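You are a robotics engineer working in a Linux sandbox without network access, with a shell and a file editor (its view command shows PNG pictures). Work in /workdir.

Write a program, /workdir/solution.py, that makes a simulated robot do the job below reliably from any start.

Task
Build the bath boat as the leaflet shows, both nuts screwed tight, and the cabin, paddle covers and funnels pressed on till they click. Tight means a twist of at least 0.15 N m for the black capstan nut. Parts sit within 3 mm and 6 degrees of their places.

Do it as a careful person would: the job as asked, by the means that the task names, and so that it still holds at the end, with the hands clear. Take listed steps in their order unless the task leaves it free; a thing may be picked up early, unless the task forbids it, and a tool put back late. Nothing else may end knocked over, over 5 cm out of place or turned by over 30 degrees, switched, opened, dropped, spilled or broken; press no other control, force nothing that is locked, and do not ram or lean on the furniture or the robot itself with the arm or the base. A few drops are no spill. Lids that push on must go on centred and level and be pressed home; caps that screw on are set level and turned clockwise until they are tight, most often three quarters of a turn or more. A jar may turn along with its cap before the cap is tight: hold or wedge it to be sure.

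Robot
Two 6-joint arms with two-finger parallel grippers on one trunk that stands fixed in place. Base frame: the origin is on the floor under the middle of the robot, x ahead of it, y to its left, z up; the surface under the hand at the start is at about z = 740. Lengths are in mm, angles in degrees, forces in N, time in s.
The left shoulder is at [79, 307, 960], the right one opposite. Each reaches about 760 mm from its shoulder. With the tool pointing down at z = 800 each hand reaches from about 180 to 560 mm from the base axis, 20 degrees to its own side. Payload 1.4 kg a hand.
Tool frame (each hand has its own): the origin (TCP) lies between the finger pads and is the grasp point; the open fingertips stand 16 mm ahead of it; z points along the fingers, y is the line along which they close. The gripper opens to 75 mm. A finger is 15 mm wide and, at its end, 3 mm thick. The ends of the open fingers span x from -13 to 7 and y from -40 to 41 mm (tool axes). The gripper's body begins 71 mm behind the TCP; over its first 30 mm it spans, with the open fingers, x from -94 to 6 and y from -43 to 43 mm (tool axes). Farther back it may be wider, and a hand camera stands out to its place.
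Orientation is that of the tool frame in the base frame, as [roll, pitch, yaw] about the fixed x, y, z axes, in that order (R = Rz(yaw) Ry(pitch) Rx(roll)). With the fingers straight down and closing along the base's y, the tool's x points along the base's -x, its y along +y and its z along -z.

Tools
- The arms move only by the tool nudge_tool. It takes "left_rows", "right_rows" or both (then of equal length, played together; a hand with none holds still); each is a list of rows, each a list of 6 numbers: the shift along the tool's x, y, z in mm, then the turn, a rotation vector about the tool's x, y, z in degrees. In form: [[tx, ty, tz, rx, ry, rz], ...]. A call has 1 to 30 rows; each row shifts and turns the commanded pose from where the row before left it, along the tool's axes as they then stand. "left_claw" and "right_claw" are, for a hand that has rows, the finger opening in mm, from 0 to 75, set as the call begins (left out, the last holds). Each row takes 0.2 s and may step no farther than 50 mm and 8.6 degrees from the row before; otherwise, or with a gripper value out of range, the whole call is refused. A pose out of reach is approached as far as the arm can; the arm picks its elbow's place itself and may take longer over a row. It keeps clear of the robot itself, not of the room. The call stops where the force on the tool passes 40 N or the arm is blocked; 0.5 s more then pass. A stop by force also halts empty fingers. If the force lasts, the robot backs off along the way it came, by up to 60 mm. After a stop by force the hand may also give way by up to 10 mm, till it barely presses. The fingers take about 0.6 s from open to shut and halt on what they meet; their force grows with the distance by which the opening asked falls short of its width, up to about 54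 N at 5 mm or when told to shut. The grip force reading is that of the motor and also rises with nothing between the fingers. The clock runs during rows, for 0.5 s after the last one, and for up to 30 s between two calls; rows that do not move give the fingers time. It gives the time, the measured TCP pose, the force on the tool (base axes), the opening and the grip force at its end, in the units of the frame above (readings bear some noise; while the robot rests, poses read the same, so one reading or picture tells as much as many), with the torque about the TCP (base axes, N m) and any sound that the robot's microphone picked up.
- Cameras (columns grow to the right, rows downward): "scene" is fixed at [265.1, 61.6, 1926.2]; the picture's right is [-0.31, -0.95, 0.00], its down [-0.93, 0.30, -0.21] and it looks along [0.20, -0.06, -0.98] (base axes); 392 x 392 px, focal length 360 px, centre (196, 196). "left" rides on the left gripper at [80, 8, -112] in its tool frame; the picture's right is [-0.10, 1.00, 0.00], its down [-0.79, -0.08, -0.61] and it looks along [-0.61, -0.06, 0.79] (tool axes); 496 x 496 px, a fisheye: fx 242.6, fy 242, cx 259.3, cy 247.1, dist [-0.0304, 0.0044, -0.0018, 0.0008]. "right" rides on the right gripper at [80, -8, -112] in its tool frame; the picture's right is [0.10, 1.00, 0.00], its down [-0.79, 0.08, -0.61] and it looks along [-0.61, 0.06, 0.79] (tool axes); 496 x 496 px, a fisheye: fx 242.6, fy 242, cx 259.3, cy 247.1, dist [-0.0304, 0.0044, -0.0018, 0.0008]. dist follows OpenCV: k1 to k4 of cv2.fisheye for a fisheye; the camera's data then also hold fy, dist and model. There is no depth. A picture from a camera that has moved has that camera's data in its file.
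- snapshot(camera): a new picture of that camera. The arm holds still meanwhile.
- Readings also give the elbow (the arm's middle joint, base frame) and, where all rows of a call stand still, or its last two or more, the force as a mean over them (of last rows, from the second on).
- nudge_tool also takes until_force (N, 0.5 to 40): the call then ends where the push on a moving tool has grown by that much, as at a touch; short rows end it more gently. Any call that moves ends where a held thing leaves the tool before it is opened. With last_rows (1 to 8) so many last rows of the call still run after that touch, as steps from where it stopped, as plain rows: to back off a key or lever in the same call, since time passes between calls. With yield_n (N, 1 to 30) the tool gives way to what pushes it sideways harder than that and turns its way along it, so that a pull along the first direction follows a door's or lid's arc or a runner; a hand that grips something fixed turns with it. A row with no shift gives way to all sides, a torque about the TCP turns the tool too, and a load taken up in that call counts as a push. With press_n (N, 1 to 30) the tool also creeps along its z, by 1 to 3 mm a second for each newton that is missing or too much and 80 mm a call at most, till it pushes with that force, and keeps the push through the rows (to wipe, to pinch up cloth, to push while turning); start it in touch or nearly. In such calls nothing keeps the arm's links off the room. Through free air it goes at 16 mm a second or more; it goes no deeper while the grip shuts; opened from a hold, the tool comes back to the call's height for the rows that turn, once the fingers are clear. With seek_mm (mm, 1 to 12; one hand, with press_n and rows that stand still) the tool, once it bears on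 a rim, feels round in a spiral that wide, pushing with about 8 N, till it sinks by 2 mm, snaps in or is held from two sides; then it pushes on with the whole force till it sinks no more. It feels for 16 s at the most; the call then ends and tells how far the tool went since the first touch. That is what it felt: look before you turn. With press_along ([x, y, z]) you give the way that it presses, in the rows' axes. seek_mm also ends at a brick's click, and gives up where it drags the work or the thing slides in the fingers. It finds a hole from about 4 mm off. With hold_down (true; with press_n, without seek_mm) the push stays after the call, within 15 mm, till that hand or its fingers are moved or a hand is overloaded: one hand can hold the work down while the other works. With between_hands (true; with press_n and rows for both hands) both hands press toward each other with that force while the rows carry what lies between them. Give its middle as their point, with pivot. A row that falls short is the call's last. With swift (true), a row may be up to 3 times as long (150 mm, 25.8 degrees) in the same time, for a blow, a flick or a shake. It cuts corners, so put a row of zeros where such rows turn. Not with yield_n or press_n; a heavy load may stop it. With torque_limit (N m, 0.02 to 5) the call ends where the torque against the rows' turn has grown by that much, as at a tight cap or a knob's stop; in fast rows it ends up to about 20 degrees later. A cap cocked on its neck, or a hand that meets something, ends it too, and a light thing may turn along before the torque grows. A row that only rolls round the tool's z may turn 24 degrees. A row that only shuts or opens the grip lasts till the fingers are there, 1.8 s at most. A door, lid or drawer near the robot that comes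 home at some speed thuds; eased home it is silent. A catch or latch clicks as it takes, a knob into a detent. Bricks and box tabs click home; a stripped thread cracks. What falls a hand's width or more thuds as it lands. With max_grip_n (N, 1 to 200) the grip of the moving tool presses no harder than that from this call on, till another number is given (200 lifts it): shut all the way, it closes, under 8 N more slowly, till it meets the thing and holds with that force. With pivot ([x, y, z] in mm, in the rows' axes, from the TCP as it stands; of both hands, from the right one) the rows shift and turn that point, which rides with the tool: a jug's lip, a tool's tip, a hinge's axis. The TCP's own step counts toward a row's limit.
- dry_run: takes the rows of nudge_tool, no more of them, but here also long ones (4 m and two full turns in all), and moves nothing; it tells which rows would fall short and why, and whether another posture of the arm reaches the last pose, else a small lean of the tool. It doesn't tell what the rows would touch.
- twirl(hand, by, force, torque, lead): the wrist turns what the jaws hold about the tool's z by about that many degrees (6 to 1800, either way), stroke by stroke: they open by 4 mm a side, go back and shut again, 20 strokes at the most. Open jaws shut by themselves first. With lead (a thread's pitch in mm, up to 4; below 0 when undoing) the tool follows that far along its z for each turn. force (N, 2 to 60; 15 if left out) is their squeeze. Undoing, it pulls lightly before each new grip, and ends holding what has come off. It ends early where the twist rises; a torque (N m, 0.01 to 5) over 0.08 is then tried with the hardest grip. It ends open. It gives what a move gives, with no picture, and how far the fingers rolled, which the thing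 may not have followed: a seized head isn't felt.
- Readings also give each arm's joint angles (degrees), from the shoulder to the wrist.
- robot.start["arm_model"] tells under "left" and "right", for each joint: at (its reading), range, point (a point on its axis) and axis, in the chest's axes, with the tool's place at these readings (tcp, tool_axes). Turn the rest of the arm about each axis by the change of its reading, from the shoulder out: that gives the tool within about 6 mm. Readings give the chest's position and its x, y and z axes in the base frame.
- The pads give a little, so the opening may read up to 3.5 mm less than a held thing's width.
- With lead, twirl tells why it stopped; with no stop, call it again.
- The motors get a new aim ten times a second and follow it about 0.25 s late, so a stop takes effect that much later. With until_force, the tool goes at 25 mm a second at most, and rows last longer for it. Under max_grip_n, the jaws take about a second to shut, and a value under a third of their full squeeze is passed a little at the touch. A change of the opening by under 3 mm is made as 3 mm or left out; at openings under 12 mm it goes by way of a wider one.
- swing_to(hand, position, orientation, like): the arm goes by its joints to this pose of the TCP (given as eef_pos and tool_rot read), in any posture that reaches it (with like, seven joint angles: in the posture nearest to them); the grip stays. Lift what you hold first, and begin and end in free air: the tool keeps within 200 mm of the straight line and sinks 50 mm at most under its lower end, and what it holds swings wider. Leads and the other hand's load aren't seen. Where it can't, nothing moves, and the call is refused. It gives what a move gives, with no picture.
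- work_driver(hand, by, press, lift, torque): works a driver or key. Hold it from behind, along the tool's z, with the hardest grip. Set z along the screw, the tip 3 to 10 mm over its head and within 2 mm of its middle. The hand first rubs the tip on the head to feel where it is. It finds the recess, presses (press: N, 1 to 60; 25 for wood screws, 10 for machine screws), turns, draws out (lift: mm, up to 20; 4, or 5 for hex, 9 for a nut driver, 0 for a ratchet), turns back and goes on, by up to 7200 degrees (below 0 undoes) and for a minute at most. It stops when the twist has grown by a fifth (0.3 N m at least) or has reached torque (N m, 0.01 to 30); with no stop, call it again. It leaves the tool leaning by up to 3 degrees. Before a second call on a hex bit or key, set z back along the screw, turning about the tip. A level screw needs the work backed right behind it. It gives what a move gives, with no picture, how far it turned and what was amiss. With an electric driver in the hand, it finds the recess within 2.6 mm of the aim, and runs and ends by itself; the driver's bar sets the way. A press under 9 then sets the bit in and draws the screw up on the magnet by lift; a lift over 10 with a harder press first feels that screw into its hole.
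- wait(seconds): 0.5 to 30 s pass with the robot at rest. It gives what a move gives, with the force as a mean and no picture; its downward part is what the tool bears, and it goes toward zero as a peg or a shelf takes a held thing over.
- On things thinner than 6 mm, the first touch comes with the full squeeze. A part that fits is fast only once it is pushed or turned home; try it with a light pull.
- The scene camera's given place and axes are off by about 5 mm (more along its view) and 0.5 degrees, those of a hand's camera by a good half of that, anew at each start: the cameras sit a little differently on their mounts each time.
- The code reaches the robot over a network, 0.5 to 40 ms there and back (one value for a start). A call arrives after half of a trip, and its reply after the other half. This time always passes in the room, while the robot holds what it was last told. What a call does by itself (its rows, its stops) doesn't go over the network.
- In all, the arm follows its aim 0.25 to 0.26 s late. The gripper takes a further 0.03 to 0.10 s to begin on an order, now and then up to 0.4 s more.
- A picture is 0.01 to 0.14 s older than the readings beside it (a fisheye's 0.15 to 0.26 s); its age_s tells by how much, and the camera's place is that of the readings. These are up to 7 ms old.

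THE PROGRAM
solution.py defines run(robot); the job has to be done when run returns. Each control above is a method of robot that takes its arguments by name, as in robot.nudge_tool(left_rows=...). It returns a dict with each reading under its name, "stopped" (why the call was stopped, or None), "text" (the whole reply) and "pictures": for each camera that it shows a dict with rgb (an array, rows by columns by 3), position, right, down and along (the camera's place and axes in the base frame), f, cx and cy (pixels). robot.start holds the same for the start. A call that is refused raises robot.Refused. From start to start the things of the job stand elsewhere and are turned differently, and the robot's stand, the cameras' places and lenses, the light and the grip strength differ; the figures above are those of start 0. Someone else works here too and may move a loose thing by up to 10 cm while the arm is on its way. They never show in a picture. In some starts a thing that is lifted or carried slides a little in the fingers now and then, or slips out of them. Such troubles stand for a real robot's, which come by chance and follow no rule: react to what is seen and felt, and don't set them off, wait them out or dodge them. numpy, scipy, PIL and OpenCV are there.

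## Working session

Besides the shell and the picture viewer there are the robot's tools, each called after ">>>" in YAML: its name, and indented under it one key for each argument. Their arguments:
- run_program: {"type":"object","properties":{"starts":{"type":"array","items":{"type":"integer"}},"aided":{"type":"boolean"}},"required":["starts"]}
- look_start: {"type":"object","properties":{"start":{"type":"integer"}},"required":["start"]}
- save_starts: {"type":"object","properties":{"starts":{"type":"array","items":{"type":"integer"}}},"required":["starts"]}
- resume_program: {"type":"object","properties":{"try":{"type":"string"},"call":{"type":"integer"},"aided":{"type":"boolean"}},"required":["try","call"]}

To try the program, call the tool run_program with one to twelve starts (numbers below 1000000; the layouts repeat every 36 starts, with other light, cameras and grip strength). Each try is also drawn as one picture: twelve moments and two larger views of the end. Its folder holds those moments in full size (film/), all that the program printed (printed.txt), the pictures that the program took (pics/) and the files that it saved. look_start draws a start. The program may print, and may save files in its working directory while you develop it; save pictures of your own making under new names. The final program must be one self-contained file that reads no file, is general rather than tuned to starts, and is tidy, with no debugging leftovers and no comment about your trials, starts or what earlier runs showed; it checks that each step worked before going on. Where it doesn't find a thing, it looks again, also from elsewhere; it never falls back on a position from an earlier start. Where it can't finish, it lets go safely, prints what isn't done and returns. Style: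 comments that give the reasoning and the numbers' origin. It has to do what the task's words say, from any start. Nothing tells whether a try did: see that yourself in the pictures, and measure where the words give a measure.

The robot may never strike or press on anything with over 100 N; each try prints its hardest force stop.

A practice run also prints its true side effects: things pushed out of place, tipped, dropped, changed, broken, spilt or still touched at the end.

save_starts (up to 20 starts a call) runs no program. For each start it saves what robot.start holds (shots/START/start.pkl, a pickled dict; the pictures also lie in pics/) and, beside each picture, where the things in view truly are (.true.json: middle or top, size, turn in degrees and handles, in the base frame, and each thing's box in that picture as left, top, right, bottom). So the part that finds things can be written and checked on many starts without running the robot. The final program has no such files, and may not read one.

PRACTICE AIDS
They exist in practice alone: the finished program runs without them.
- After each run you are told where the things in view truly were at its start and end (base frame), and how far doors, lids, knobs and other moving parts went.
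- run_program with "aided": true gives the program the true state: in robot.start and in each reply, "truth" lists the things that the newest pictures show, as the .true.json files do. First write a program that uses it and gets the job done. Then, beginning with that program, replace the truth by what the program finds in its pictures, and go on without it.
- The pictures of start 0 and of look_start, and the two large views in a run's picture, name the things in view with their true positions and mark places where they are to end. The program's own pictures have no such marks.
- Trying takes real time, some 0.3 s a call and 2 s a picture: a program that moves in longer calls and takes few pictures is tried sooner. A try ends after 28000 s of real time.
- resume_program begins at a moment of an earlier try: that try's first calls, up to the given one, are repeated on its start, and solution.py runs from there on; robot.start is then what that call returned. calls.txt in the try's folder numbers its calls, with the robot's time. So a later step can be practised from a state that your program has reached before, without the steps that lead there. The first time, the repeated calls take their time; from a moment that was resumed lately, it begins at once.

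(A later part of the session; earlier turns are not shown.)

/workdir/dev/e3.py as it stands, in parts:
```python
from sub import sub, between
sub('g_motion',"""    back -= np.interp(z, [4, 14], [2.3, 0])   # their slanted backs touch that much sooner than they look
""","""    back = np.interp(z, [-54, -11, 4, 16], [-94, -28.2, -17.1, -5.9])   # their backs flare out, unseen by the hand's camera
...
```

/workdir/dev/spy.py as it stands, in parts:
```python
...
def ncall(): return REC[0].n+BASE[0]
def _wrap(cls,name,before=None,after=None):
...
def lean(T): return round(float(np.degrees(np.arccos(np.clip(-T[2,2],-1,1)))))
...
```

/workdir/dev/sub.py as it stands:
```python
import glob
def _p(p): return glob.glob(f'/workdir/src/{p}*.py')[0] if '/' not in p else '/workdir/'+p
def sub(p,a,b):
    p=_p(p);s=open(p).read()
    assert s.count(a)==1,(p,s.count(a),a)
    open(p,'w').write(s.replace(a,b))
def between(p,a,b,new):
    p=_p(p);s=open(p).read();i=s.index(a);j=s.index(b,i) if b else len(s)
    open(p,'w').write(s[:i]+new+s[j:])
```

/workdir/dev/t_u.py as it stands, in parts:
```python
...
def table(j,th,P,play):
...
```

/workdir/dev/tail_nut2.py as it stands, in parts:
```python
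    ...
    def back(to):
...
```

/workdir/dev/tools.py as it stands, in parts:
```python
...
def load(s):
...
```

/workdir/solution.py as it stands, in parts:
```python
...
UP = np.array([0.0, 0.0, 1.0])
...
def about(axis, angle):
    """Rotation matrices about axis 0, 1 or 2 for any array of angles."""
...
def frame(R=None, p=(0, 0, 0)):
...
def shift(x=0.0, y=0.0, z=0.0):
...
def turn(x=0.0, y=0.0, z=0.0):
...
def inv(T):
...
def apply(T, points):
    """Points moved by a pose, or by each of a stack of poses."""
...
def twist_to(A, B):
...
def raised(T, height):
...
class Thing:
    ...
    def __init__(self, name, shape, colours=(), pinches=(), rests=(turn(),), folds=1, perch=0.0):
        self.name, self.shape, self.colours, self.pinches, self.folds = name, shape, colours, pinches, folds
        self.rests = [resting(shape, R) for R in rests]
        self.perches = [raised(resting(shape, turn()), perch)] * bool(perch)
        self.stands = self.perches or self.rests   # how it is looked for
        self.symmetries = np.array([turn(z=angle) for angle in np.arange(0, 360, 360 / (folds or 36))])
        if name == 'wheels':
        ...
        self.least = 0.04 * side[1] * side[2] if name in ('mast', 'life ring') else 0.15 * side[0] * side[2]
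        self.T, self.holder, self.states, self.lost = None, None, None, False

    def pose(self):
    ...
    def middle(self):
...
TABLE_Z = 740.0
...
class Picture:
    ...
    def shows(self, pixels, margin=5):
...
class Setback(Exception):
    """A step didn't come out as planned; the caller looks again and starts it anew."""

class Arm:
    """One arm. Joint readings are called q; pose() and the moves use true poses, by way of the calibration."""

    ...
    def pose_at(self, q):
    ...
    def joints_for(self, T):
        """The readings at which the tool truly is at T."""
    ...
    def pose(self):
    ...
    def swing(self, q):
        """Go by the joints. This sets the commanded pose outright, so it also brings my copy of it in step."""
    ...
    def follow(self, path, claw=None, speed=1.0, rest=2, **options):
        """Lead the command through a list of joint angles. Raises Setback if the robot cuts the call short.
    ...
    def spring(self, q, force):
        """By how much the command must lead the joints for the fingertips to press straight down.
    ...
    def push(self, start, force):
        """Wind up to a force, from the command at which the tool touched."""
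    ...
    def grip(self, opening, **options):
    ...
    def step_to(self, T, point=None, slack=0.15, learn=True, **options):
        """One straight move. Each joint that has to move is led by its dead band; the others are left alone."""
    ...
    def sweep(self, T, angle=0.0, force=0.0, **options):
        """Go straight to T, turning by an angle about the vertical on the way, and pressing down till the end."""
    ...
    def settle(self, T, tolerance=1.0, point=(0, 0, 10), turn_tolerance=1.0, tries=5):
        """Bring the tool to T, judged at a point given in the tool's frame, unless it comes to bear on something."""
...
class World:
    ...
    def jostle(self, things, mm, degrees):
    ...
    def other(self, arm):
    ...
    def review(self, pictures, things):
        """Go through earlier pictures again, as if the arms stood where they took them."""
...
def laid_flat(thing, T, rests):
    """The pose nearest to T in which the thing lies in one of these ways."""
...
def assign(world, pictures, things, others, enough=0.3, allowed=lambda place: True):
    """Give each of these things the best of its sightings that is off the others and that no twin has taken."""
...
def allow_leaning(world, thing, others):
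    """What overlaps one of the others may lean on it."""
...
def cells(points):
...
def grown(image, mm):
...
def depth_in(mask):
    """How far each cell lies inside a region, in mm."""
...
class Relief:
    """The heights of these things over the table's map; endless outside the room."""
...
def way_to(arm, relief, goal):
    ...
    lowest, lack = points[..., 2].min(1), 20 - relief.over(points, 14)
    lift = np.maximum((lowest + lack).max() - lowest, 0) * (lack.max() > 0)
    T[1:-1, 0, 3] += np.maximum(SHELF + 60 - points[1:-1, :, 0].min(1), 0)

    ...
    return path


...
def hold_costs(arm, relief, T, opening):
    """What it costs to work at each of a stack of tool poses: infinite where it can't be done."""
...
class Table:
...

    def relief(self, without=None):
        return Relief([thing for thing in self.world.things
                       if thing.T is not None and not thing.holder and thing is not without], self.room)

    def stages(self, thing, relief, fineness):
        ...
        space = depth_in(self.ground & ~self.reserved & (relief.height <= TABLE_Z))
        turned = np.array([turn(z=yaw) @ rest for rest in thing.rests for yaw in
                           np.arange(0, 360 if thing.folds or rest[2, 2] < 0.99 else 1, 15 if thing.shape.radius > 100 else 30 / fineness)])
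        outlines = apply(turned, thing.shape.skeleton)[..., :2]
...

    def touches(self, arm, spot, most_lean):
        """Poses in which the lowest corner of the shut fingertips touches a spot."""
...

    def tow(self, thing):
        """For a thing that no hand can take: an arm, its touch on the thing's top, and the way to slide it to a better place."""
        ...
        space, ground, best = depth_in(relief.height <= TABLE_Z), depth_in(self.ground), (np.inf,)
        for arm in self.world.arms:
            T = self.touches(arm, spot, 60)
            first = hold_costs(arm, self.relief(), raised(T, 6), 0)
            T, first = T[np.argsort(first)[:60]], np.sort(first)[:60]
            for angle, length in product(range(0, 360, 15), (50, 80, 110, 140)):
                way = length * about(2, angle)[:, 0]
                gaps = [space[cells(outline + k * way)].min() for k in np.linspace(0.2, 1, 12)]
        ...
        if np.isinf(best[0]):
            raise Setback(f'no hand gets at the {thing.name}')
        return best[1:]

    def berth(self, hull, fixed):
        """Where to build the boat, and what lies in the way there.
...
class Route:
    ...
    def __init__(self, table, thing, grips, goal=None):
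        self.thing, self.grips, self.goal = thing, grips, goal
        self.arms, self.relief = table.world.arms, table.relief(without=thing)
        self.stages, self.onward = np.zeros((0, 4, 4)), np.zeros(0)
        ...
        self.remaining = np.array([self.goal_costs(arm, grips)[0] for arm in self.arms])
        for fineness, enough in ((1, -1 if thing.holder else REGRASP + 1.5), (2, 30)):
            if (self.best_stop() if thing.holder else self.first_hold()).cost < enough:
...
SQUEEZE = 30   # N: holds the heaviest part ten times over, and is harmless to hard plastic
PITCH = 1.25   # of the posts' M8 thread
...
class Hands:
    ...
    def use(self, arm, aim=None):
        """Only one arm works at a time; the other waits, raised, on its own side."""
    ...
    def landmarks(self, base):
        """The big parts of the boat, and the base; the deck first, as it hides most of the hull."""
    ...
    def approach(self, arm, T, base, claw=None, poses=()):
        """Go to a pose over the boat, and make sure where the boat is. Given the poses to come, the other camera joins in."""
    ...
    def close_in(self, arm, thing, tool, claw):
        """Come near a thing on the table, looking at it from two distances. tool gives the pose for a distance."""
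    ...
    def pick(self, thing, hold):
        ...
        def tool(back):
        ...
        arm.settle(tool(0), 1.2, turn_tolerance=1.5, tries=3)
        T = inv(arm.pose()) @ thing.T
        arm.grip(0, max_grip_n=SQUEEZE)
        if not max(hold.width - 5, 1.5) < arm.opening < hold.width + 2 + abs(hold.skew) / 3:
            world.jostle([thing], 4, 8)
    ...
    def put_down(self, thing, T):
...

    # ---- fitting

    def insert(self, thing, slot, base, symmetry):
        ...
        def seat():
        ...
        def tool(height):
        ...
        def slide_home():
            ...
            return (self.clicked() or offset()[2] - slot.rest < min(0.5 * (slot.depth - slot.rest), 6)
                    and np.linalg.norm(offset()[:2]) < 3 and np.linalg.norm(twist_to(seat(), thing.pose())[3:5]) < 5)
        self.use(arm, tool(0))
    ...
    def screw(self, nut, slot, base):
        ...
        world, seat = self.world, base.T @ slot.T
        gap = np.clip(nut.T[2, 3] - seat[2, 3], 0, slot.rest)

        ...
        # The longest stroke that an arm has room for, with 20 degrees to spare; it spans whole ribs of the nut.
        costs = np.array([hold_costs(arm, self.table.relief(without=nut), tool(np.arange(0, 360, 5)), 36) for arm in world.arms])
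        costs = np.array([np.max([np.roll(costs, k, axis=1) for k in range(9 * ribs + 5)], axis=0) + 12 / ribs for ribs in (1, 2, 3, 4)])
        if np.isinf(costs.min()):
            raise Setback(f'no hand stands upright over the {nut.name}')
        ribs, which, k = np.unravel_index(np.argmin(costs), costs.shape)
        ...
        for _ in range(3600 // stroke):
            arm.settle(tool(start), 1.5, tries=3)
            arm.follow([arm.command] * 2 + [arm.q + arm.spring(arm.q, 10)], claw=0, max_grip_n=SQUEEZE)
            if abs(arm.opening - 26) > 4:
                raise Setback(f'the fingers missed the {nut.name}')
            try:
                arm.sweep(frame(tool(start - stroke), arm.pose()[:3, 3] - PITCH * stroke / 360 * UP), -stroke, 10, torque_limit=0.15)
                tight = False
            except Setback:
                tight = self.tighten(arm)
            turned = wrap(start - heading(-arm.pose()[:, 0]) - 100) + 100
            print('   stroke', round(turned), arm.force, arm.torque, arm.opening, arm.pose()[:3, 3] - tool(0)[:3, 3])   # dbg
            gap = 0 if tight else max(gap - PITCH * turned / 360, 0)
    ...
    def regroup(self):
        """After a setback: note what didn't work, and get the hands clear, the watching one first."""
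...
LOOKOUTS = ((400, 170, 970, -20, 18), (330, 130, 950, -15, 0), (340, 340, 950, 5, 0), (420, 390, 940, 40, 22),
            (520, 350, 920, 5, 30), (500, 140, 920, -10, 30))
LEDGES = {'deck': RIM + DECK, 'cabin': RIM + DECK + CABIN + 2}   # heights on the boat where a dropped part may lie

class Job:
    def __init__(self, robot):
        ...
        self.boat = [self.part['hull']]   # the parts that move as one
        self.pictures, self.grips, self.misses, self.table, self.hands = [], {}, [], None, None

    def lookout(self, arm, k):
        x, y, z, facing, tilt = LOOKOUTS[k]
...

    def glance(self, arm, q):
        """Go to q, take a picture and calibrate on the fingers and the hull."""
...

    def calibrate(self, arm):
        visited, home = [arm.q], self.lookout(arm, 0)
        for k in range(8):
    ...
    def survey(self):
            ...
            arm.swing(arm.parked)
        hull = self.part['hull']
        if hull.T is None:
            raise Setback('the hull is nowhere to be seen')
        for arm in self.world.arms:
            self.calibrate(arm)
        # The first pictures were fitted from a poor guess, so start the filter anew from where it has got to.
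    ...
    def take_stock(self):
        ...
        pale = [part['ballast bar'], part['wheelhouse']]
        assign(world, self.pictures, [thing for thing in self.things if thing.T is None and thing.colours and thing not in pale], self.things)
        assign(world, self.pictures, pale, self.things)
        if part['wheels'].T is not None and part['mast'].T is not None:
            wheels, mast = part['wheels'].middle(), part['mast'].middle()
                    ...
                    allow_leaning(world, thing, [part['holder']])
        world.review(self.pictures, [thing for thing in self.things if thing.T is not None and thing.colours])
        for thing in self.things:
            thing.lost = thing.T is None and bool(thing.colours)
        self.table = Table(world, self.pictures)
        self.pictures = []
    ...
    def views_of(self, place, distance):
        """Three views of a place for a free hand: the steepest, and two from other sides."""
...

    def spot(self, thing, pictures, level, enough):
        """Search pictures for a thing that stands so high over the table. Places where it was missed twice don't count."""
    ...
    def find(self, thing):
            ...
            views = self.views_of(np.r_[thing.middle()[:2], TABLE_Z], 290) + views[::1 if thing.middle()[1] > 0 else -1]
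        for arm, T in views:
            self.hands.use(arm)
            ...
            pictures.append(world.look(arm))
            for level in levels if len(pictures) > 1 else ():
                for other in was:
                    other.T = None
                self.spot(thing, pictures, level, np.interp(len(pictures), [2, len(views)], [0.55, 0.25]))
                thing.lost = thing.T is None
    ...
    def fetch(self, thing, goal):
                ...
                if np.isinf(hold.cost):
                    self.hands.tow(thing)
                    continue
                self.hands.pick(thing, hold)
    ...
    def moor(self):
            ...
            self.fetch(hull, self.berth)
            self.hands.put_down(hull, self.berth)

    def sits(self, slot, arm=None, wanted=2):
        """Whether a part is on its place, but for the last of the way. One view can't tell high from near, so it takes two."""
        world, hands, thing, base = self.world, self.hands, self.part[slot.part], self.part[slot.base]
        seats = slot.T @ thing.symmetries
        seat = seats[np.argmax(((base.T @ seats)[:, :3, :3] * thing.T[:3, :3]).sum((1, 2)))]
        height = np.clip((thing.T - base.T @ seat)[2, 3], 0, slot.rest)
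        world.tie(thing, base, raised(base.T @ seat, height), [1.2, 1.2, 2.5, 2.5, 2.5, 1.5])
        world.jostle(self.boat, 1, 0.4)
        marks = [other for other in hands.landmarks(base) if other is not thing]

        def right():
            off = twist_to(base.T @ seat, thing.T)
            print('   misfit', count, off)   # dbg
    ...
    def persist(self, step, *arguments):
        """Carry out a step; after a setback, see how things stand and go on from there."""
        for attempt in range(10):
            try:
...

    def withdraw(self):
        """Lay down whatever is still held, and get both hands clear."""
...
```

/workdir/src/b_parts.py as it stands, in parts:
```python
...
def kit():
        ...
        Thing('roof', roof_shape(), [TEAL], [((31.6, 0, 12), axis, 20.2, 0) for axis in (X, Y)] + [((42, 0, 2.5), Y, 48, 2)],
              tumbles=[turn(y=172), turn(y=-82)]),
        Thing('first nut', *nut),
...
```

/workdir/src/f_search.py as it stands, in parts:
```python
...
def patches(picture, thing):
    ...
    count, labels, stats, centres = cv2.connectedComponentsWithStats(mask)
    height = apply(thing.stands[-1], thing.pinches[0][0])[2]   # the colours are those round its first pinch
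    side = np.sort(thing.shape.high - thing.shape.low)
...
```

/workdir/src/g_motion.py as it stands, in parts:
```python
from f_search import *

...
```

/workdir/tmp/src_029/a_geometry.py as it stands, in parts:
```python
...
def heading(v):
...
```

```bash
cd /workdir && python3 dev/build.py && cp solution.py tmp/fallback_029plus.py && cat > dev/e5.py <<'EOF'
from sub import sub, between
sub('b_parts', "tumbles=[turn(y=172), turn(y=-82)]", "tumbles=[turn(y=188), turn(y=-82)]")
sub('b_parts', "        self.T, self.holder, self.states, self.lost = None, None, None, False\n",
    "        self.T, self.holder, self.states, self.lost, self.tumbled = None, None, None, False, False\n")
sub('d_arm', '''class Arm:
    """One arm.''', '''class OutOfReach(Setback):
    """No hand can work at that place on the boat, as the boat lies now."""


class Arm:
    """One arm.''')
# travel height
sub('g_motion', '''    lift = np.maximum((lowest + lack).max() - lowest, 0) * (lack.max() > 0)
''', '''    if np.linalg.norm((T[-1] - T[0])[:2, 3]) > 80:   # a part may have been moved unseen; the tallest stands 53 mm high
        lack = np.maximum(lack, TABLE_Z + 68 - lowest)
    lift = np.maximum((lowest + lack).max() - lowest, 0) * (lack.max() > 0)
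''')
sub('h_plan', '''    def relief(self, without=None):
        return Relief([thing for thing in self.world.things
                       if thing.T is not None and not thing.holder and thing is not without], self.room)
''', '''    def relief(self, *without):
        return Relief([thing for thing in self.world.things
                       if thing.T is not None and not thing.holder and thing not in without], self.room)
''')
sub('h_plan', "table.relief(without=thing)", "table.relief(thing)")
sub('h_plan', '''for rest in thing.rests for yaw in
''', '''for rest in thing.rests + thing.tumbles * thing.tumbled for yaw in
''')
between('h_plan', '    def tow(self, thing):', '    def berth(', '''    def drag(self, things, options):
        """The cheapest way to slide things by a touch on their top: the arm, the touch in the first one's frame, and the way.

        Each option is a spot to touch, with ways that it may go and what these cost.
        """
        before, after, best = self.relief(), self.relief(*things), (np.inf,)
        for arm, (spot, ways, costs) in product([arm for arm in self.world.arms if not arm.held], options):
            T = self.touches(arm, np.r_[spot[:2], before.grown[2][cells(spot)]], 60)
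            first = hold_costs(arm, before, raised(T, 6), 0)
            T, first = T[np.argsort(first)[:60]], np.sort(first)[:60]
            for way, cost in zip(ways, costs):
                total = cost + first + hold_costs(arm, after, shift(*way) @ raised(T, 6), 0)
                if total.min() < best[0]:
                    best = total.min(), arm, inv(things[0].T) @ T[np.argmin(total)], way
        if np.isinf(best[0]):
            raise Setback(f'no hand gets at the {things[0].name}')
        return best[1:]

    def tow(self, thing):
        """How to slide a thing that no hand can take to a roomy place, some 400 mm from the nearer shoulder."""
        spot, outline = apply(thing.T, thing.pinches[0][0]), apply(thing.T, thing.shape.skeleton)
        space, ground = depth_in(self.relief(thing).height <= TABLE_Z), depth_in(self.ground)
        ways = np.array([length * about(2, angle)[:, 0] for angle in range(0, 360, 15) for length in (50, 80, 110, 140)])
        gaps = np.array([space[cells(outline + k * ways[:, None])].min(1) for k in np.linspace(0.2, 1, 12)])
        far = np.min([np.linalg.norm((spot + ways - arm.shoulder)[:, :2], axis=1) for arm in self.world.arms], axis=0)
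        costs = (8 * (gaps < 5).mean(0) + np.abs(far - 400) / 25 - np.minimum(gaps[-1], 40) / 20
                 + np.maximum(20 - ground[cells(spot + ways)], 0))
        return self.drag([thing], [(spot, ways, costs)])

    def haul(self, boat, berth):
        """How to slide the boat back towards its berth: by a bare spot of the deck, at the end that is farther off."""
        spots = [(x, y, 0) for x in (-110, 95) for y in (-20, 0, 20)]
        here = apply(boat[0].T, spots)
        ways = (apply(berth, spots) - here)[:, None] * [[1, 1, 0], [0.5, 0.5, 0]]
        return self.drag(boat, list(zip(here, ways, -np.linalg.norm(ways, axis=2) / 8)))

''')
sub('h_plan', '''        for fineness, enough in ((1, -1''', '''        if goal is not None and not thing.holder and np.isinf(self.remaining.min()):
            raise OutOfReach(f'no hand can bring the {thing.name} to its place')
        for fineness, enough in ((1, -1''')
between('i_hands', '    def tow(self, thing):', '    # ---- fitting', '''    def drag(self, things, arm, touch, way):
        """Slide things along with 6 N on their top: the rubber fingertips grip far better than the table does."""
        first = things[0]
        if first in self.boat:
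            self.use(arm, first.T @ touch)
            self.approach(arm, raised(arm.aimed, 30), None, 40)
        else:
            self.close_in(arm, first, lambda back: first.T @ touch @ shift(z=-back), 40)
        arm.grip(0)
        arm.settle(first.T @ touch, 1.5, tries=2)
        arm.push(arm.command, 6)
        arm.sweep(shift(*way) @ arm.pose(), force=6)
        for thing in things:
            thing.T = shift(*way) @ thing.T
        arm.step_to(raised(arm.pose(), 45), learn=False, speed=0.25)

''')
sub('i_hands', "self.table.relief(without=nut)", "self.table.relief(nut)")
sub('i_hands', "np.linalg.norm(twist_to(seat(), thing.pose())[3:5]) < 5)", "np.linalg.norm(twist_to(seat(), thing.pose())[3:5]) < 7)")
sub('i_hands', '''        T = inv(arm.pose()) @ thing.T
        arm.grip(0, max_grip_n=SQUEEZE)
''', '''        if arm.force[2] > 5 and (arm.pose() - tool(0))[2, 3] > 4:
            world.jostle([thing], 3, 3)
            raise Setback(f'a finger has come down on top of the {thing.name}')
        T = inv(arm.pose()) @ thing.T
        arm.grip(0, max_grip_n=SQUEEZE)
''')
sub('i_hands', "gap = np.clip(nut.T[2, 3] - seat[2, 3], 0, slot.rest)", "gap = np.clip(nut.T[2, 3] - seat[2, 3], slot.rest / 2, slot.rest)   # its height is hard to see, black as it is")
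sub('i_hands', "raise Setback(f'no hand stands upright", "raise OutOfReach(f'no hand stands upright")
sub('i_hands', "raise Setback(f'no hand gets at the {thing.name}')", "raise OutOfReach(f'no hand gets at the {thing.name}')")
between('i_hands', "            arm.settle(tool(start), 1.5, tries=3)\n", "                tight = False\n", '''            arm.settle(tool(start), 1.5, tries=3)
            if arm.force[2] > 8:
                raise Setback(f'a finger has come down on top of the {nut.name}')
            arm.follow([arm.command] * 2 + [arm.q + arm.spring(arm.q, 13)], claw=0, max_grip_n=SQUEEZE)
            if abs(arm.opening - 26) > 4:
                raise Setback(f'the fingers missed the {nut.name}')
            # No stroke is quite centred, so each walks the boat off a little; the next one brings it back.
            way = np.clip((seat - tool(0))[:3, 3], -7, 7) * [1, 1, 0] - PITCH * stroke / 360 * UP
            try:
                arm.sweep(frame(tool(start - stroke), arm.pose()[:3, 3] + way), -stroke, 13, torque_limit=0.1)
''')
# job
between('j_job', '    def lookout(self, arm, k):', '    def glance(', '''    def lookout(self, arm, k, offset=0):
        x, y, z, facing, tilt = np.add(LOOKOUTS[k], offset)
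        return arm.joints_for(shift(x, arm.sign * y, z) @ turn(z=arm.sign * facing) @ turn(y=180 - tilt))

''')
sub('j_job', '''    def calibrate(self, arm):
''', '''    def tour(self, offset=0):
        for arm in self.world.arms:
            for k in range(len(LOOKOUTS)):
                self.glance(arm, [self.lookout(arm, k, offset)])
            arm.swing(arm.parked)

    def calibrate(self, arm):
        """Look at the hull in postures as unlike each other as may be, so that each joint's error shows."""
''')
sub('j_job', '''        for arm in self.world.arms:
            for k in range(len(LOOKOUTS)):
                self.glance(arm, [self.lookout(arm, k)])
            arm.swing(arm.parked)
        hull = self.part['hull']
''', '''        hull = self.part['hull']
        for offset in TOURS:
            if hull.T is None:
                self.tour(offset)
''')
sub('j_job', '''LEDGES = {''', '''TOURS = (0, (-35, 25, -15, 12, 6), (-15, -40, -20, -12, 8))   # offsets to these; what glare hides on one tour shows on the next
LEDGES = {''')
between('j_job', "        assign(world, self.pictures, [thing for", "        if part['wheels'].T is not None", '''        sought = [thing for thing in self.things if thing.colours]
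        for offset in TOURS:
            missing = [thing for thing in sought if thing.T is None]
            if missing and offset:
                self.tour(offset)
            for late in (False, True):
                assign(world, self.pictures, [thing for thing in missing if (thing in pale) == late], self.things)
''')
sub('j_job', "world.review(self.pictures, [thing for thing in self.things if thing.T is not None and thing.colours])\n        for thing in self.things:\n            thing.lost = thing.T is None and bool(thing.colours)\n",
    "world.review(self.pictures, [thing for thing in sought if thing.T is not None])\n        for thing in sought:\n            thing.lost = thing.T is None\n")
between('j_job', '    def spot(self', '        for arm, T in views:', '''    def spot(self, thing, pictures, stands, level, enough):
        """Search pictures for a thing that stands so, this high over the table. Places where it was missed twice don't count."""
        world, relief = self.world, self.table.relief()
        others = [other for other in self.things if other.T is not None and not other.holder]
        misses = np.reshape([place for other, place in self.misses if other is thing], (-1, 3))
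        near = grown(relief.room.astype(np.uint8), 60)

        def allowed(place):
            borne = thing in self.boat or relief.grown[14][cells(place)] > TABLE_Z + level - 5
            return borne and near[cells(place)] and (np.linalg.norm(misses - place, axis=1) < 20).sum() < 2
        thing.stands = [raised(stand, level) for stand in stands]
        small = [other for other in others if other.shape.radius < 80 and 0 < other.middle()[2] - TABLE_Z - level < 49]
        assign(world, pictures, [thing], small, enough, allowed)
        if thing.T is not None and thing not in self.boat:
            allow_leaning(world, thing, others)
            proper = laid_flat(thing, thing.T, thing.rests + thing.perches)
            thing.tumbled = bool(np.linalg.norm(twist_to(thing.T, proper)[3:]) > 30)

    def find(self, thing):
        """Look for a thing that isn't where it was: first around there, then all over the table, and on the boat too."""
        world, pictures = self.world, []
        was = {other: other.T for other in (self.boat if thing in self.boat else [thing])}
        if thing in self.boat:
            ways = [(thing.rests, thing.T[2, 3] - TABLE_Z)]
        else:
            levels = [0] + [level for name, level in LEDGES.items() if self.part[name] in self.boat]
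            ways = [(thing.perches, 0)] * len(thing.perches) + [(thing.rests + thing.tumbles, level) for level in levels]
        views = [(arm, arm.pose_at(self.lookout(arm, k))) for arm in world.arms for k in range(len(LOOKOUTS))]
        if thing.T is not None:
            self.misses.append((thing, thing.middle()))
            views = self.views_of(np.r_[thing.middle()[:2], TABLE_Z], 290) + views[::1 if thing.middle()[1] > 0 else -1]
        thing.lost = True
''')
sub('j_job', "            for level in levels if len(pictures) > 1 else ():", "            for stands, level in ways if len(pictures) > 1 else ():")
sub('j_job', "self.spot(thing, pictures, level, np.interp", "self.spot(thing, pictures, stands, level, np.interp")
sub('f_search', "apply(thing.stands[-1], thing.pinches[0][0])", "apply(thing.stands[0], thing.pinches[0][0])")
sub('j_job', '''                    self.hands.tow(thing)
''', '''                    self.hands.drag([thing], *self.table.tow(thing))
                    thing.lost, self.misses = True, []
''')
sub('j_job', '''            self.hands.put_down(hull, self.berth)

''', '''            self.hands.put_down(hull, self.berth)
        self.moored = hull.T

    def keep_berth(self, leeway):
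        """If an end of the boat has drifted farther than this from where it was moored, slide it back."""
        ends = [(-150, 0, 0), (150, 0, 0)]
        for _ in range(4):
            if np.linalg.norm(apply(self.boat[0].T, ends) - apply(self.moored, ends), axis=1).max() < leeway:
                return
            self.hands.drag(self.boat, *self.table.haul(self.boat, self.moored))
            leeway, self.misses = min(leeway, 35), []
            self.find(self.hands.landmarks(None)[0])

''')
sub('j_job', '''        self.pictures, self.grips, self.misses, self.table, self.hands = [], {}, [], None, None
''', '''        self.pictures, self.grips, self.misses = [], {}, []
        self.table, self.hands, self.berth, self.moored = None, None, None, None
''')
between('j_job', '        for attempt in range(10):', '    def withdraw(', '''        reason = None
        for _ in range(10):
            try:
                if reason:
                    self.hands.regroup()
                for thing in self.boat:
                    if thing.lost:
                        self.find(thing)
                if step == self.mount and self.moored is not None and (not reason or isinstance(reason, OutOfReach)):
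                    self.keep_berth(20 if reason else 80)
                return step(*arguments)
            except Setback as setback:
                reason = setback
                print('  SETBACK', reason)   # dbg
            except (ValueError, IndexError, cv2.error) as error:   # such as a fit to a picture that shows nothing
                reason = Setback(f'a picture or a plan made no sense ({error})')
                print('  SETBACK ERROR', __import__('traceback').format_exc())   # dbg
        raise reason

''')
EOF
cd dev && python3 e5.py && cd .. && grep -n "without=\|\.tow(" src/*.py dev/spy.py dev/t_q.py dev/harness.py; cat dev/spy.py
```

```text
src/e_world.py:122:    def bodies(self, picture, without=None):
src/j_job.py:180:                    self.hands.drag([thing], *self.table.tow(thing))
dev/t_q.py:25:                arm,touch,way=j.table.tow(th);o+=f'TOW{arm.side[0]}{np.degrees(np.arccos(-(th.T@touch)[2,2])):.0f}({way[0]:.0f},{way[1]:.0f}) ';th.T=shift(*way)@th.T;continue
# development only: logging wrappers; exec'd inside the built solution
import pickle,time,contextlib,traceback,sys,os
np.set_printoptions(precision=1,suppress=True,linewidth=200)
LOOKS=open('looks.pkl','wb');REC=[None];BASE=[0]
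def ncall(): return REC[0].n+BASE[0]
def _wrap(cls,name,before=None,after=None):
    f=getattr(cls,name)
    def g(self,*a,**k):
        if before: before(self,*a,**k)
        r=f(self,*a,**k)
        if after: after(self,r,*a,**k)
        return r
    setattr(cls,name,g)
_seen=[]
def _obs(w,r,p,thing=None,*a,**k):
    if thing is None or getattr(p,'n',None)!=REC[0].n: return
    _seen.append(f"{thing.name.split()[-1][:5]}{'' if r else '!'} {w.last.merit:.2f}/{w.last.length:.0f}")
    pickle.dump((p.n,p.T,p.arm.side,p.arm.mount,p.arm.opening,thing.name,w.last.T,w.last.score,bool(r),{t.name:inv(p.T)@t.pose() for t in w.things if t.T is not None}),LOOKS);LOOKS.flush()
def _look(w,p,arm): p.n=REC[0].n;_seen.clear()
_wrap(World,'observe',after=_obs);_wrap(World,'look',after=_look)
_wrap(Hands,'see',after=lambda h,r,arm,*t,**k: print(f'  #{REC[0].n} see',arm.side[0],' '.join(_seen)))
def lean(T): return round(float(np.degrees(np.arccos(np.clip(-T[2,2],-1,1)))))
_wrap(Hands,'pick',lambda h,t,hold: print(f' pick {t.name} {hold.arm.side} at',t.middle()[:2].round(),'lean',lean(t.T@hold.pose),'w',hold.width,'skew',hold.skew,f'cost {hold.cost:.1f} call',ncall()),
      lambda h,r,t,hold: print('  held: span',hold.arm.span,'pinch',apply(t.T,hold.middle),'planned',apply(inv(hold.pose),hold.middle),'turned',twist_to(inv(hold.pose),t.T)[3:]))
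_wrap(Hands,'put_down',lambda h,t,T: print(f' put {t.name} at',apply(T,t.shape.middle)[:2].round(),'lean',lean(T@inv(t.T)),'call',ncall()))
_wrap(Hands,'insert',lambda h,t,s,b,S,*a: print(f' insert {t.name} lean',lean(b.T@s.T@S@inv(t.T)),'call',ncall()))
def _read(a,r,reply):
    extra={k:v for k,v in reply.items() if not k.startswith(('left','right','chest','head','stopped ','stops so')) and k not in('t','text','pictures','truth','arm_model') and v}
    if extra and REC[0]: print(f'  #{REC[0].n}',extra)
_wrap(Arm,'read',after=_read)
def save_job(job,step):
    r=job.robot;pics=job.pictures;job.pictures=[];job.robot=job.world.robot=None;g=job.grips;job.grips={}
    for a in job.world.arms: a.robot=None;a.reply={k:v for k,v in a.reply.items() if k!='pictures'}
    state=dict(P=job.world.P,table=job.world.table,arms=[{k:v for k,v in vars(a).items() if k not in('robot','held','planned')} for a in job.world.arms],
      things={t.name:t.T for t in job.things},more={t.name:(t.stands,t.lost) for t in job.things},tab={k:v for k,v in vars(job.table).items() if k!='world'},boat=[t.name for t in job.boat],step=step,call=ncall(),t=r.last['t'])
    pickle.dump(state,open(f'state{step}.pkl','wb'))
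    job.robot=job.world.robot=r;job.pictures=pics;job.grips=g
    for a in job.world.arms: a.robot=r
def load_job(rec):
    """Find the saved state whose clock and pose match the resumed start."""
    import glob
    for f in sorted(glob.glob('/workdir/runs/*/state*.pkl'),reverse=True):
        st=pickle.load(open(f,'rb'))
        if abs(st['t']-rec.start['t'])<0.15: break
    else: raise RuntimeError('no state')
    start=dict(rec.start);first=pickle.load(open('/workdir/shots/0/start.pkl','rb'))
    rec.start={**first,**{k:v for k,v in start.items() if k!='pictures'}}
    job=Job(rec);job.world.P=st['P'];job.world.table=st['table']
    for a,v in zip(job.world.arms,st['arms']): vars(a).update(v)
    for t in job.things:
        t.T=st['things'][t.name]
        if 'more' in st: t.stands,t.lost=st['more'][t.name]
    job.table=Table.__new__(Table);vars(job.table).update(st['tab']);job.table.world=job.world
    job.boat[:]=[job.part[n] for n in st['boat']];job.hands=Hands(job.world,job.table,job.boat);job.grips={};BASE[0]=st['call']
    print('resumed',f);return job,st['step']
def drive(robot,steps_of,last=99):
    rec=REC[0]=Recorder(robot);out=[]
    with open('log.txt','w',buffering=1) as f, contextlib.redirect_stdout(f):
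        try:
            if robot.start['t']>1: job,done=load_job(rec)
            else: job,done=Job(rec),-1
            for k,(name,step) in enumerate(steps_of(job)):
                if done<k<=last:
                    t0=time.process_time();print('==',k,name,'call',ncall());step();save_job(job,k);out.append(f'{k}:{ncall()}');print(f'   cpu {time.process_time()-t0:.0f}')
        except BaseException as e:
            traceback.print_exc(file=f);out.append(repr(e)[:150])
    print(' '.join(out))

TRUE={'rudder':'rudder','wheels':'wheels','bar':'bar','deck':'deck','nut':'nut','cabin':'boat cabin','roof':'roof','funnel':'funnel','wheelhouse':'wheelhouse','ring':'ring','mast':'mast'}
def report(job,slot):
    seen=REC[0].seen;th=job.part[slot.part];key=TRUE.get(slot.part.split()[-1],slot.part.split()[0]+' paddle')
    ref=[t for t in seen if 'hull' in t['name']];me=[t for t in seen if key in t['name']]
    if not ref or not me: return
    H=frame(turn(z=ref[0]['yaw']),ref[0]['centre'])@shift(*-job.part['hull'].shape.middle)
    T=slot.T;b=slot.base
    while b!='hull': s=[s for s in SLOTS if s.part==b][0];T=s.T@T;b=s.base
    t=min(me,key=lambda t:np.linalg.norm(t['centre']-apply(H@T,th.shape.middle)))
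    print('  TRUE',slot.part,apply(inv(H),t['centre'])-apply(T,th.shape.middle),'yaw',wrap(t['yaw']-ref[0]['yaw']),'tilt',t['tilt'],'hull',ref[0]['centre'],ref[0]['yaw'])
_wrap(Hands,'tow',lambda h,t: print(' tow',t.name,t.middle().round(),'call',ncall()))
_wrap(Job,'find',lambda j,t: print(' find',t.name,'call',ncall()),lambda j,r,t: print('  found at',t.middle().round(),'up',t.T[2,:3],'call',ncall()))
```

```bash
cd /workdir && cat > dev/e6.py <<'EOF'
from sub import sub, between
sub('dev/spy.py', "_wrap(Hands,'tow',lambda h,t: print(' tow',t.name,t.middle().round(),'call',ncall()))",
 "_wrap(Hands,'drag',lambda h,ts,arm,touch,way: print(' drag',ts[0].name,ts[0].middle().round(),round(heading(ts[0].T[:,0])),arm.side,'touch',apply(touch,(0,0,16)).round(),'lean',lean(ts[0].T@touch),'way',way.round(),'call',ncall()))")
sub('dev/spy.py', "step=step,call=ncall()", "step=step,moored=job.moored,call=ncall()")
sub('dev/spy.py', "    print('resumed',f)", "    job.moored=st['moored'] if 'moored' in st else pickle.load(open(os.path.dirname(f)+'/state1.pkl','rb'))['things']['hull']\n    print('resumed',f)")
EOF
cd dev && python3 e6.py && cd .. && export OMP_NUM_THREADS=1 && time python3 dev/t_q.py 2>&1 | cut -c1-220 | tail -24
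```

```text
real	0m0.371s
user	0m0.297s
sys	0m0.037s
```

```bash
cd /workdir && cat dev/t_q.py; export OMP_NUM_THREADS=1; (python3 dev/t_q.py 0 1 2 3 4 5 6 7 8 9 > tmp/q1.txt 2>&1 & python3 dev/t_q.py 10 11 12 13 14 15 16 17 18 19 > tmp/q2.txt 2>&1; wait); cat tmp/q1.txt tmp/q2.txt | cut -c1-200
```

```text
# offline feasibility of the whole plan on the saved starts (true poses)
from tools import *
import os
GR={};TT=[]
def fake(s):
    st=pickle.load(open(f'/workdir/shots/{s}/start.pkl','rb'))
    j=Job(SimpleNamespace(start=st));TR=truths(s);rng=np.random.default_rng(s)
    for th in j.things:
        if th.name in TR:
            t=TR[th.name];P=true_poses(t,th)
            if 'funnel' in th.name: P=[frame(turn(z=t['yaw'])@turn(x=t['tilt']),t['centre'])@shift(*-th.shape.middle)]
            if th.name=='wheels': P=[frame(turn(z=t['yaw']),t['centre'])]
            th.T=laid_flat(th,P[0] if 'cover' not in th.name else P[s%2],th.stands)
    if 'wheels' in TR and 'mast' in TR: j.part['holder'].T=shift(*TR['wheels']['centre'][:2],740)@turn(z=TR['mast']['yaw'])
    j.table=Table(j.world,[]);j.table.ground=(grown(j.table.ground.astype(np.uint8),16)>0)&(depth_in(j.table.room)>40)
    return j
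def play(j,th,goal,lean=55):
    if th.T is None: return '-'
    if th.shape not in GR: GR[th.shape]=Grips(th)
    g=GR[th.shape];o=''
    for _ in range(6):
        r=Route(j.table,th,g,goal);h=r.first_hold();c=h.cost
        if not np.isfinite(c):
            try:
                arm,touch,way=j.table.tow(th);o+=f'TOW{arm.side[0]}{np.degrees(np.arccos(-(th.T@touch)[2,2])):.0f}({way[0]:.0f},{way[1]:.0f}) ';th.T=shift(*way)@th.T;continue
            except Setback: pass
            if goal is not None: th.T=goal
            return o+'XXX'
        arm=h.arm;th.T=shift(*th.middle())@turn(z=h.skew)@shift(*-th.middle())@th.T;o+='~'*(h.skew!=0);T=th.T@h.pose;ln=lambda T:int(round(np.degrees(np.arccos(-T[2,2].clip(-1,1)))))
        th.T=inv(T)@th.T;th.holder=arm;arm.opening=arm.span=h.width;arm.held=th;arm.planned=h
        S_=r.best_stop();P,sym=S_.pose,S_.symmetry;o+=f'{arm.side[0].upper()}{ln(T)}>{ln(P@inv(th.T))}'+(f'w{h.width:.0f}' if len(th.pinches)>1 else '')+' '
        if sym is not None and os.environ.get('V'):
            sl=[x for x in SLOTS if x.part==th.name]
            if sl:
                sl=sl[0];tool=lambda h:raised(P,h)@inv(th.T);arm.q=arm.joints_for(tool(sl.depth+18));w=j.world.other(arm);w.q=w.parked;w.opening=75;t0=time.time();print(th.name[-6:],o,end='')
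                vantage(j.world,j.table.relief(),arm,j.part[sl.base],[tool(sl.depth),tool(0),tool(sl.depth+30),tool(0)@shift(z=-50)]);TT.append(time.time()-t0)
        th.T=P;th.holder=arm.held=None
        if sym is not None or goal is None: return o
    return o+'LOOP'
if __name__=='__main__':
  for s in map(int,sys.argv[1:]):
    j=fake(s);hull=j.part['hull'];t0=time.time();GR={t.shape:GR[t.name] for t in j.things if t.name in GR}
    B,block=j.table.berth(hull,[j.part['holder'],j.part['deck']])
    o=[f'{s}: ({hull.T[0,3]:.0f},{hull.T[1,3]:.0f},{heading(hull.T[:,0]):.0f})'+('' if B is None else f'->({B[0,3]:.0f},{B[1,3]:.0f},{heading(B[:,0]):.0f})')]
    for th in block: o.append('clr '+th.name.split()[-1][:4]+' '+play(j,th,None))
    if B is not None: o.append('hull '+play(j,hull,B))
    for sl in SLOTS:
        th=j.part[sl.part]
        if j.part[sl.base].T is None: continue
        goal=j.part[sl.base].T@sl.T
        o.append(sl.part.split()[-1][:4]+' '+play(j,th,goal,3 if 'nut' in sl.part else 55));th.T=goal
    GR={t.name:GR[t.shape] for t in j.things if t.shape in GR}
    print('|'.join(o if os.environ.get('ALL') else o[:1]+[x for x in o[1:] if 'XXX' in x or '~' in x or 'LOOP' in x or 'TOW' in x or x.count('>')>2 or x[:4]=='deck']),f'{time.time()-t0:.0f}s {sum(TT):.0f}',flush=True)
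0: (457,-67,124)->(410,24,78)|deck R30>30w36 R10>10w30 |funn TOWr30(-36,135) R41>50w21 R10>10w21  72s 0
1: (386,147,-86)->(386,-12,-102)|deck L0>0w30 |whee ~R50>50w31  29s 0
2: (300,49,83)->(386,24,90)|deck L20>20w30 |cabi R10>10w36 L40>50w36 L0>0w39  33s 0
3: (360,124,70)->(394,36,90)|deck L20>20w30  28s 0
4: (469,135,97)->(394,12,84)|deck L20>20w36 L0>0w30 |cabi R10>10w34 L50>40w36 L0>0w39  29s 0
5: (434,64,-100)->(402,-12,-90)|deck L30>30w30 |cabi R0>0w36 L40>50w36 L10>10w39  25s 0
6: (486,32,-93)->(394,12,-90)|rudd R43>43 R3>3 R37>45 |deck L20>20w36 |cabi R0>0w34 L40>50w36 L0>0w39  34s 0
7: (477,57,-94)->(394,-24,-84)|deck R30>30w36 L10>10w30 L10>10w30 |cabi R20>20w34 L40>50w36 L10>10w39 |whee ~R50>50w31  34s 0
8: (579,13,-78)->(402,-12,-84)|deck TOWl40(-140,0) L30>30w30 L0>0w30 |cabi R0>0w34 R40>50w36 R10>10w39  31s 0
9: (423,-23,-95)->(402,0,-96)|deck L30>30w30 |cabi R20>20w34 R40>50w36 R10>10w39  37s 0
10: (359,-82,-88)->(378,0,-102)|rudd ~R27>27 R2>2 R42>40 |deck R20>20w30 |cabi R0>0w34 R40>50w36 R10>10w39  31s 0
11: (464,-104,45)->(394,12,84)|rudd R2>2 L32>32 L32>50 |deck R30>30w36 R10>10w30 |cabi R10>10w34 R40>50w36 R10>10w39 |cove TOWl50(-99,99) L30>30w56  51s 0
12: (409,128,-88)->(410,-12,-84)|deck L10>10w30 |cabi R0>0w34 L40>50w36 L10>10w39  28s 0
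13: (410,91,-92)->(394,0,-84)|rudd L2>2 R27>27 R32>50 |deck L30>30w30 L0>0w30 |cabi R10>10w34 L40>50w36 L10>10w39 |funn ~R50>40w21  37s 0
14: (386,-79,-94)->(386,-24,-96)|deck R10>10w30 |cabi R10>10w34 R40>50w36 R0>0w39  27s 0
15: (499,37,-98)->(386,-36,-108)|rudd ~R28>28 L37>45 |deck R40>40w30 |cabi L0>0w34 L40>50w36 L10>10w39  34s 0
16: (511,143,101)->(394,-60,114)|deck L20>20w36 L10>10w30 |funn TOWr45(-121,70) L30>30w21 R50>40w21  90s 0
17: (550,-98,-93)->(394,-36,-96)|rudd R23>23 R2>2 R37>45 |deck TOWr30(-110,0) R20>20w30 |cabi R0>0w36 R40>50w36 R0>0w39  22s 0
18: (394,-130,-97)|deck R20>20w30  28s 0
19: (551,-82,-98)->(418,0,-90)|rudd TOWr50(-135,-36) ~R33>33 R2>2 R37>45 |deck TOWr35(-135,36) R30>30w30 |cabi R0>0w36 R40>50w36 R10>10w39  38s 0
```

```bash
cd /workdir && export OMP_NUM_THREADS=1 && timeout 500 python3 dev/t_st.py 029_8 029_9 2>&1 | cut -c1-260 | tail -8; python3 dev/build.py tail_steps && rm -rf tmp/src_030 && cp -r src tmp/src_030 && echo 10 > dev/last
```

```text
Traceback (most recent call last):
  File "/workdir/dev/t_st.py", line 6, in <module>
    j=load(run);H=[t for t in j.truth if 'hull' in t['name']][0];off=j.part['hull'].middle()-H['centre'];o=[]
  File "/workdir/dev/tools.py", line 6, in load
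    j=pickle.load(open(f'/workdir/tmp/job{s}.pkl','rb'))
                  ~~~~^^^^^^^^^^^^^^^^^^^^^^^^^^^^^^^^^
FileNotFoundError: [Errno 2] No such file or directory: '/workdir/tmp/job029_8.pkl'
```

```bash
cd /workdir && export OMP_NUM_THREADS=1 && ls tmp/job* | tr '\n' ' '; (timeout 550 python3 dev/t_st.py 029_start8 029_start9 029_start12 > tmp/s1.txt 2>&1 & timeout 550 python3 dev/t_st.py 028_start1 028_start7 029_start15 > tmp/s2.txt 2>&1; wait); cat tmp/s1.txt tmp/s2.txt | cut -c1-300
```

```text
tmp/job028_start1.pkl tmp/job028_start10.pkl tmp/job028_start2.pkl tmp/job028_start3.pkl tmp/job028_start4.pkl tmp/job028_start6.pkl tmp/job028_start7.pkl tmp/job028_start8.pkl tmp/job029_start11.pkl tmp/job029_start12.pkl tmp/job029_start13.pkl tmp/job029_start14.pkl tmp/job029_start15.pkl tmp/job029_start4.pkl tmp/job029_start8.pkl tmp/job029_start9.pkl tmp/job1.pkl tmp/job11.pkl tmp/job16.pkl tmp/job8.pkl 29_8  deck 86/18 wheels 76/0  rudder 85/51 cabin 82/5  cover 89/5  cover 93/0  roof 84/0  nut 66/18 funnel 67/33 ring 69/29 mast 67/0  bar 85/19 wheelh 84/7   33
29_9  deck 85/0  wheels 61/0  rudder 65/47!cabin 85/12 cover 87/0  cover 86/0  roof 83/0  nut 66/20 funnel 64/35 ring 77/27 mast 79/0  bar 77/39 wheelh 72/5   29
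29_12 deck 79/0  wheels 67/0  rudder 66/47!cabin 83/21 cover 86/3  cover 86/0  roof 91/0  nut 76/11 funnel 62/39 ring 77/24 mast 73/0  bar 77/23 wheelh 66/5   34
28_1  deck 84/0  wheels 61/0  rudder 72/48 cabin 84/19 cover 82/2  cover 84/0  roof 84/3  nut 80/22 funnel 74/30 ring 70/27 mast 85/0  bar 86/17 wheelh 82/14  30
28_7  deck 79/31 wheels 64/0  rudder 75/47 cabin 80/21 cover 91/0  cover 78/0  roof 84/0  nut 71/13 funnel 81/30 ring 48/36!mast 79/0  bar 81/30 wheelh 62/4   27
29_15 deck 66/4  wheels 63/0  rudder 79/47 cabin 79/0  cover 86/0  cover 86/0  roof 78/0  nut 75/11 funnel 76/53 ring 66/27 mast 74/0  bar 80/17 wheelh 67/0   23
```

>>> resume_program:
  try: "029_start13"
  call: 653
  aided: true

```text
start 13: the program ran to its end; ended at 1757 s after 273 calls; force stops 0; side effects: none; picture: runs/030_start13/film.png
truly, at the start (base frame, mm): blue boat hull middle [411.0, 108.0, 770.0], turned -92.0 degrees; steel ballast bar middle [314.0, -76.0, 750.0], turned -107.0 degrees; orange paddle wheels middle [564.0, -241.0, 774.0], turned -83.0 degrees; yellow rudder middle [325.0, 13.0, 745.0], turned -39.0 degrees; brown boat deck middle [533.0, 24.0, 751.0], turned 97.0 degrees; teal cabin roof middle [586.0, 368.0, 748.0], turned -105.0 degrees; cream wheelhouse middle [434.0, -273.0, 754.0], turned -120.0 degrees; white mast middle [598.0, -322.0, 787.0], turned -83.0 degrees; life ring middle [388.0, 368.0, 745.0], turned -173.0 degrees; black capstan nut middle [374.0, 481.0, 749.0], turned -156.0 degrees; black capstan nut middle [483.0, 386.0, 749.0], turned 148.0 degrees; red paddle cover middle [262.0, 231.0, 749.0], turned 174.0 degrees; green paddle cover middle [276.0, 434.0, 749.0], turned -151.0 degrees; white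 boat cabin middle [400.0, -200.0, 760.0], turned 15.0 degrees; yellow boat funnel middle [287.0, 159.0, 751.0], turned 112.0 degrees; yellow boat funnel middle [710.0, -226.0, 751.0], turned -88.0 degrees
truly, at the end (base frame, mm): blue boat hull middle [413.0, 15.0, 770.0], turned -83.0 degrees; orange paddle wheels middle [413.0, 8.0, 771.0], turned -83.0 degrees; yellow rudder middle [396.0, 162.0, 769.0], turned 98.0 degrees; brown boat deck middle [415.0, -2.0, 791.0], turned -83.0 degrees; teal cabin roof middle [586.0, 368.0, 748.0], turned -105.0 degrees; cream wheelhouse middle [434.0, -273.0, 754.0], turned -120.0 degrees; white mast middle [598.0, -322.0, 787.0], turned -83.0 degrees; life ring middle [388.0, 368.0, 745.0], turned -173.0 degrees; black capstan nut middle [405.0, 84.0, 795.0], turned 56.0 degrees; black capstan nut middle [424.0, -75.0, 795.0], turned 67.0 degrees; red paddle cover middle [455.0, 13.0, 795.0], turned -83.0 degrees; green paddle cover middle [374.0, 3.0, 795.0], turned -83.0 degrees; white boat cabin middle [415.0, 4.0, 812.0], turned -83.0 degrees; yellow boat funnel middle [287.0, 159.0, 751.0], turned 112.0 degrees; yellow boat funnel middle [710.0, -226.0, 751.0], turned -88.0 degrees; bath boat leaflet middle [769.0, 74.0, 873.0], turned -79.0 degrees
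8:750 9:834 10:926
failed []
```

```bash
cd /workdir && dev/lg 030_13 8 "see|hover|down" | cut -c1-170 | head -30; grep SETBACK runs/030_start13/log.txt; echo 99 > dev/last
```

```text
== 8 cabin call 653
 drag hull [440 19 770] -65 right touch [91 -20 46] lean 5 way [-85 -5 -0] call 653
 SETBACK the boat is not where it was
 find deck call 659
 sightings deck [(0.66, 528, -13, 789)]
 found at [528 -13 791] up [0 0 1] call 664
 pick cabin right at [391 -198] lean 0 w 35.6 skew 0 cost 13.9 call 664
 held: span 34.9 pinch [-4.5 0.1 11.4] planned [0 0 8] turned [0.5 -0 0.1]
 put cabin at [328 -232] lean 0 call 675
 pick cabin left at [328 -232] lean 40 w 35.6 skew 0 cost 9.8 call 684
 held: span 34.9 pinch [-7.7 -0.2 7.1] planned [0 0 8] turned [-0.6 0.3 0.4]
 put cabin at [256 56] lean 50 call 696
 pick cabin right at [256 58] lean 30 w 39.0 skew 0 cost 2.5 call 708
 held: span 38.9 pinch [1.4 -0.1 5.9] planned [-0 0 8] turned [0.1 -0.9 0.5]
 insert cabin lean 29 call 719
 vantage 80 [532 650] 0.99 238 135
 aside [-0 0 0] [1 1 1 -1 1 -1]
 home [0.6 0.5 2.7] [-0.1 -0.3 2.3]
 there [0.1 0.1 2.7] [-0.2 0.4 -0.1] [-0.1 -0.3 2.3]
 misfit 2 [-0.3 -0.4 1.7 -0.3 -0.4 -0.3]
 pushed right 10 [-0.8 2.7 -2.7] [1.1 1 13.4]
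 #94 {'heard': 'snap'}
 pushed right 18 [-4.2 0.9 -7.8] [0.1 0.8 19.5]
 TRUE cabin [1 0.5 0] yaw 0.0 tilt 0 hull [552.0, 0.0, 770.0] -134.0
 cpu 17
  SETBACK the boat is not where it was
```

```bash
cd /workdir && dev/lg 030_13 9 "see|hover|down" | cut -c1-170 | head -24
```

```text
== 9 green cover call 750
 drag hull [542 2 771] -134 left touch [-116 -18 47] lean 16 way [-230 25 -0] call 750
 find deck call 760
 sightings deck [(0.34, 404, 1, 790)]
 sightings deck [(0.25, 404, 2, 790)]
 sightings deck [(0.47, 404, 0, 790)]
 sightings deck [(0.48, 404, 0, 789)]
 found at [404 -0 791] up [0 0 1] call 771
 pick green cover left at [263 437] lean 20 w 36.5 skew 0 cost 7.7 call 771
 held: span 36.1 pinch [0.1 -0.3 8.9] planned [0 0 8] turned [0 -1.2 0.8]
 put green cover at [424 284] lean 21 call 780
 pick green cover left at [425 283] lean 20 w 56.0 skew 0 cost 4.0 call 790
 held: span 55.4 pinch [1.3 -0.4 11.3] planned [0 0 11] turned [0.1 -0.4 0.3]
 insert green cover lean 20 call 800
 vantage 80 [92 332] 0.91 243 178
 aside [-8 -0.8 0] [1 1 1 -1 1 -1]
 home [0.6 0.4 4.9] [-1.5 -0.2 3.8]
 home [0.7 0.1 4.5] [-2.1 0.8 5]
 home [1.4 -0.5 3.1] [-2.1 0.5 6.1]
 there [-0.1 -0.4 1.9] [-0.3 -0.7 -0.4] [-1 -0.1 0.8]
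 misfit 2 [-0.2 0.2 1 -0.5 -0.8 -0]
 pushed left 10 [-1.2 0.7 -0.4] [0.1 -0.3 13.9]
 #178 {'heard': 'snap'}
 pushed left 18 [-1.8 1 -3] [0.3 -1.2 21.9]
```

```bash
cd /workdir && for d in runs/02[89]_start*; do awk -v d=$d '/^ +screw/{on=1} /TRUE/{on=0} on&&/see . deck!/{print d, $0}' $d/log.txt; done | cut -c1-120; dev/lg 029_13 7 | tail -8 | cut -c1-150
```

```text
runs/029_start13   #651 see r deck! 0.06/542 hull! 0.00/0 nut! 0.09/100
runs/029_start13   #653 see r deck! 0.06/419 hull! 0.00/0 nut 1.01/136
 tighten 3 0.22 0.22 [1.2 0.1 17.2]
 tighten 6 0.33 0.33 [0.5 -0.9 16.8]
 stroke 75 [-4.7 -2.1 0.9] [0.12, -0.16, 0.05] 24.9 [13.2 4.3 -0.7]
 #651 see r deck! 0.06/542 hull! 0.00/0 nut! 0.09/100
 #653 see r deck! 0.06/419 hull! 0.00/0 nut 1.01/136
 misfit 1 [0.7 -0.3 0.5 -0.3 0.4 -0]
 TRUE second nut [0.2 0.6 0] yaw 150.0 tilt 0 hull [551.0, 0.0, 770.0] -134.0
 cpu 12
```

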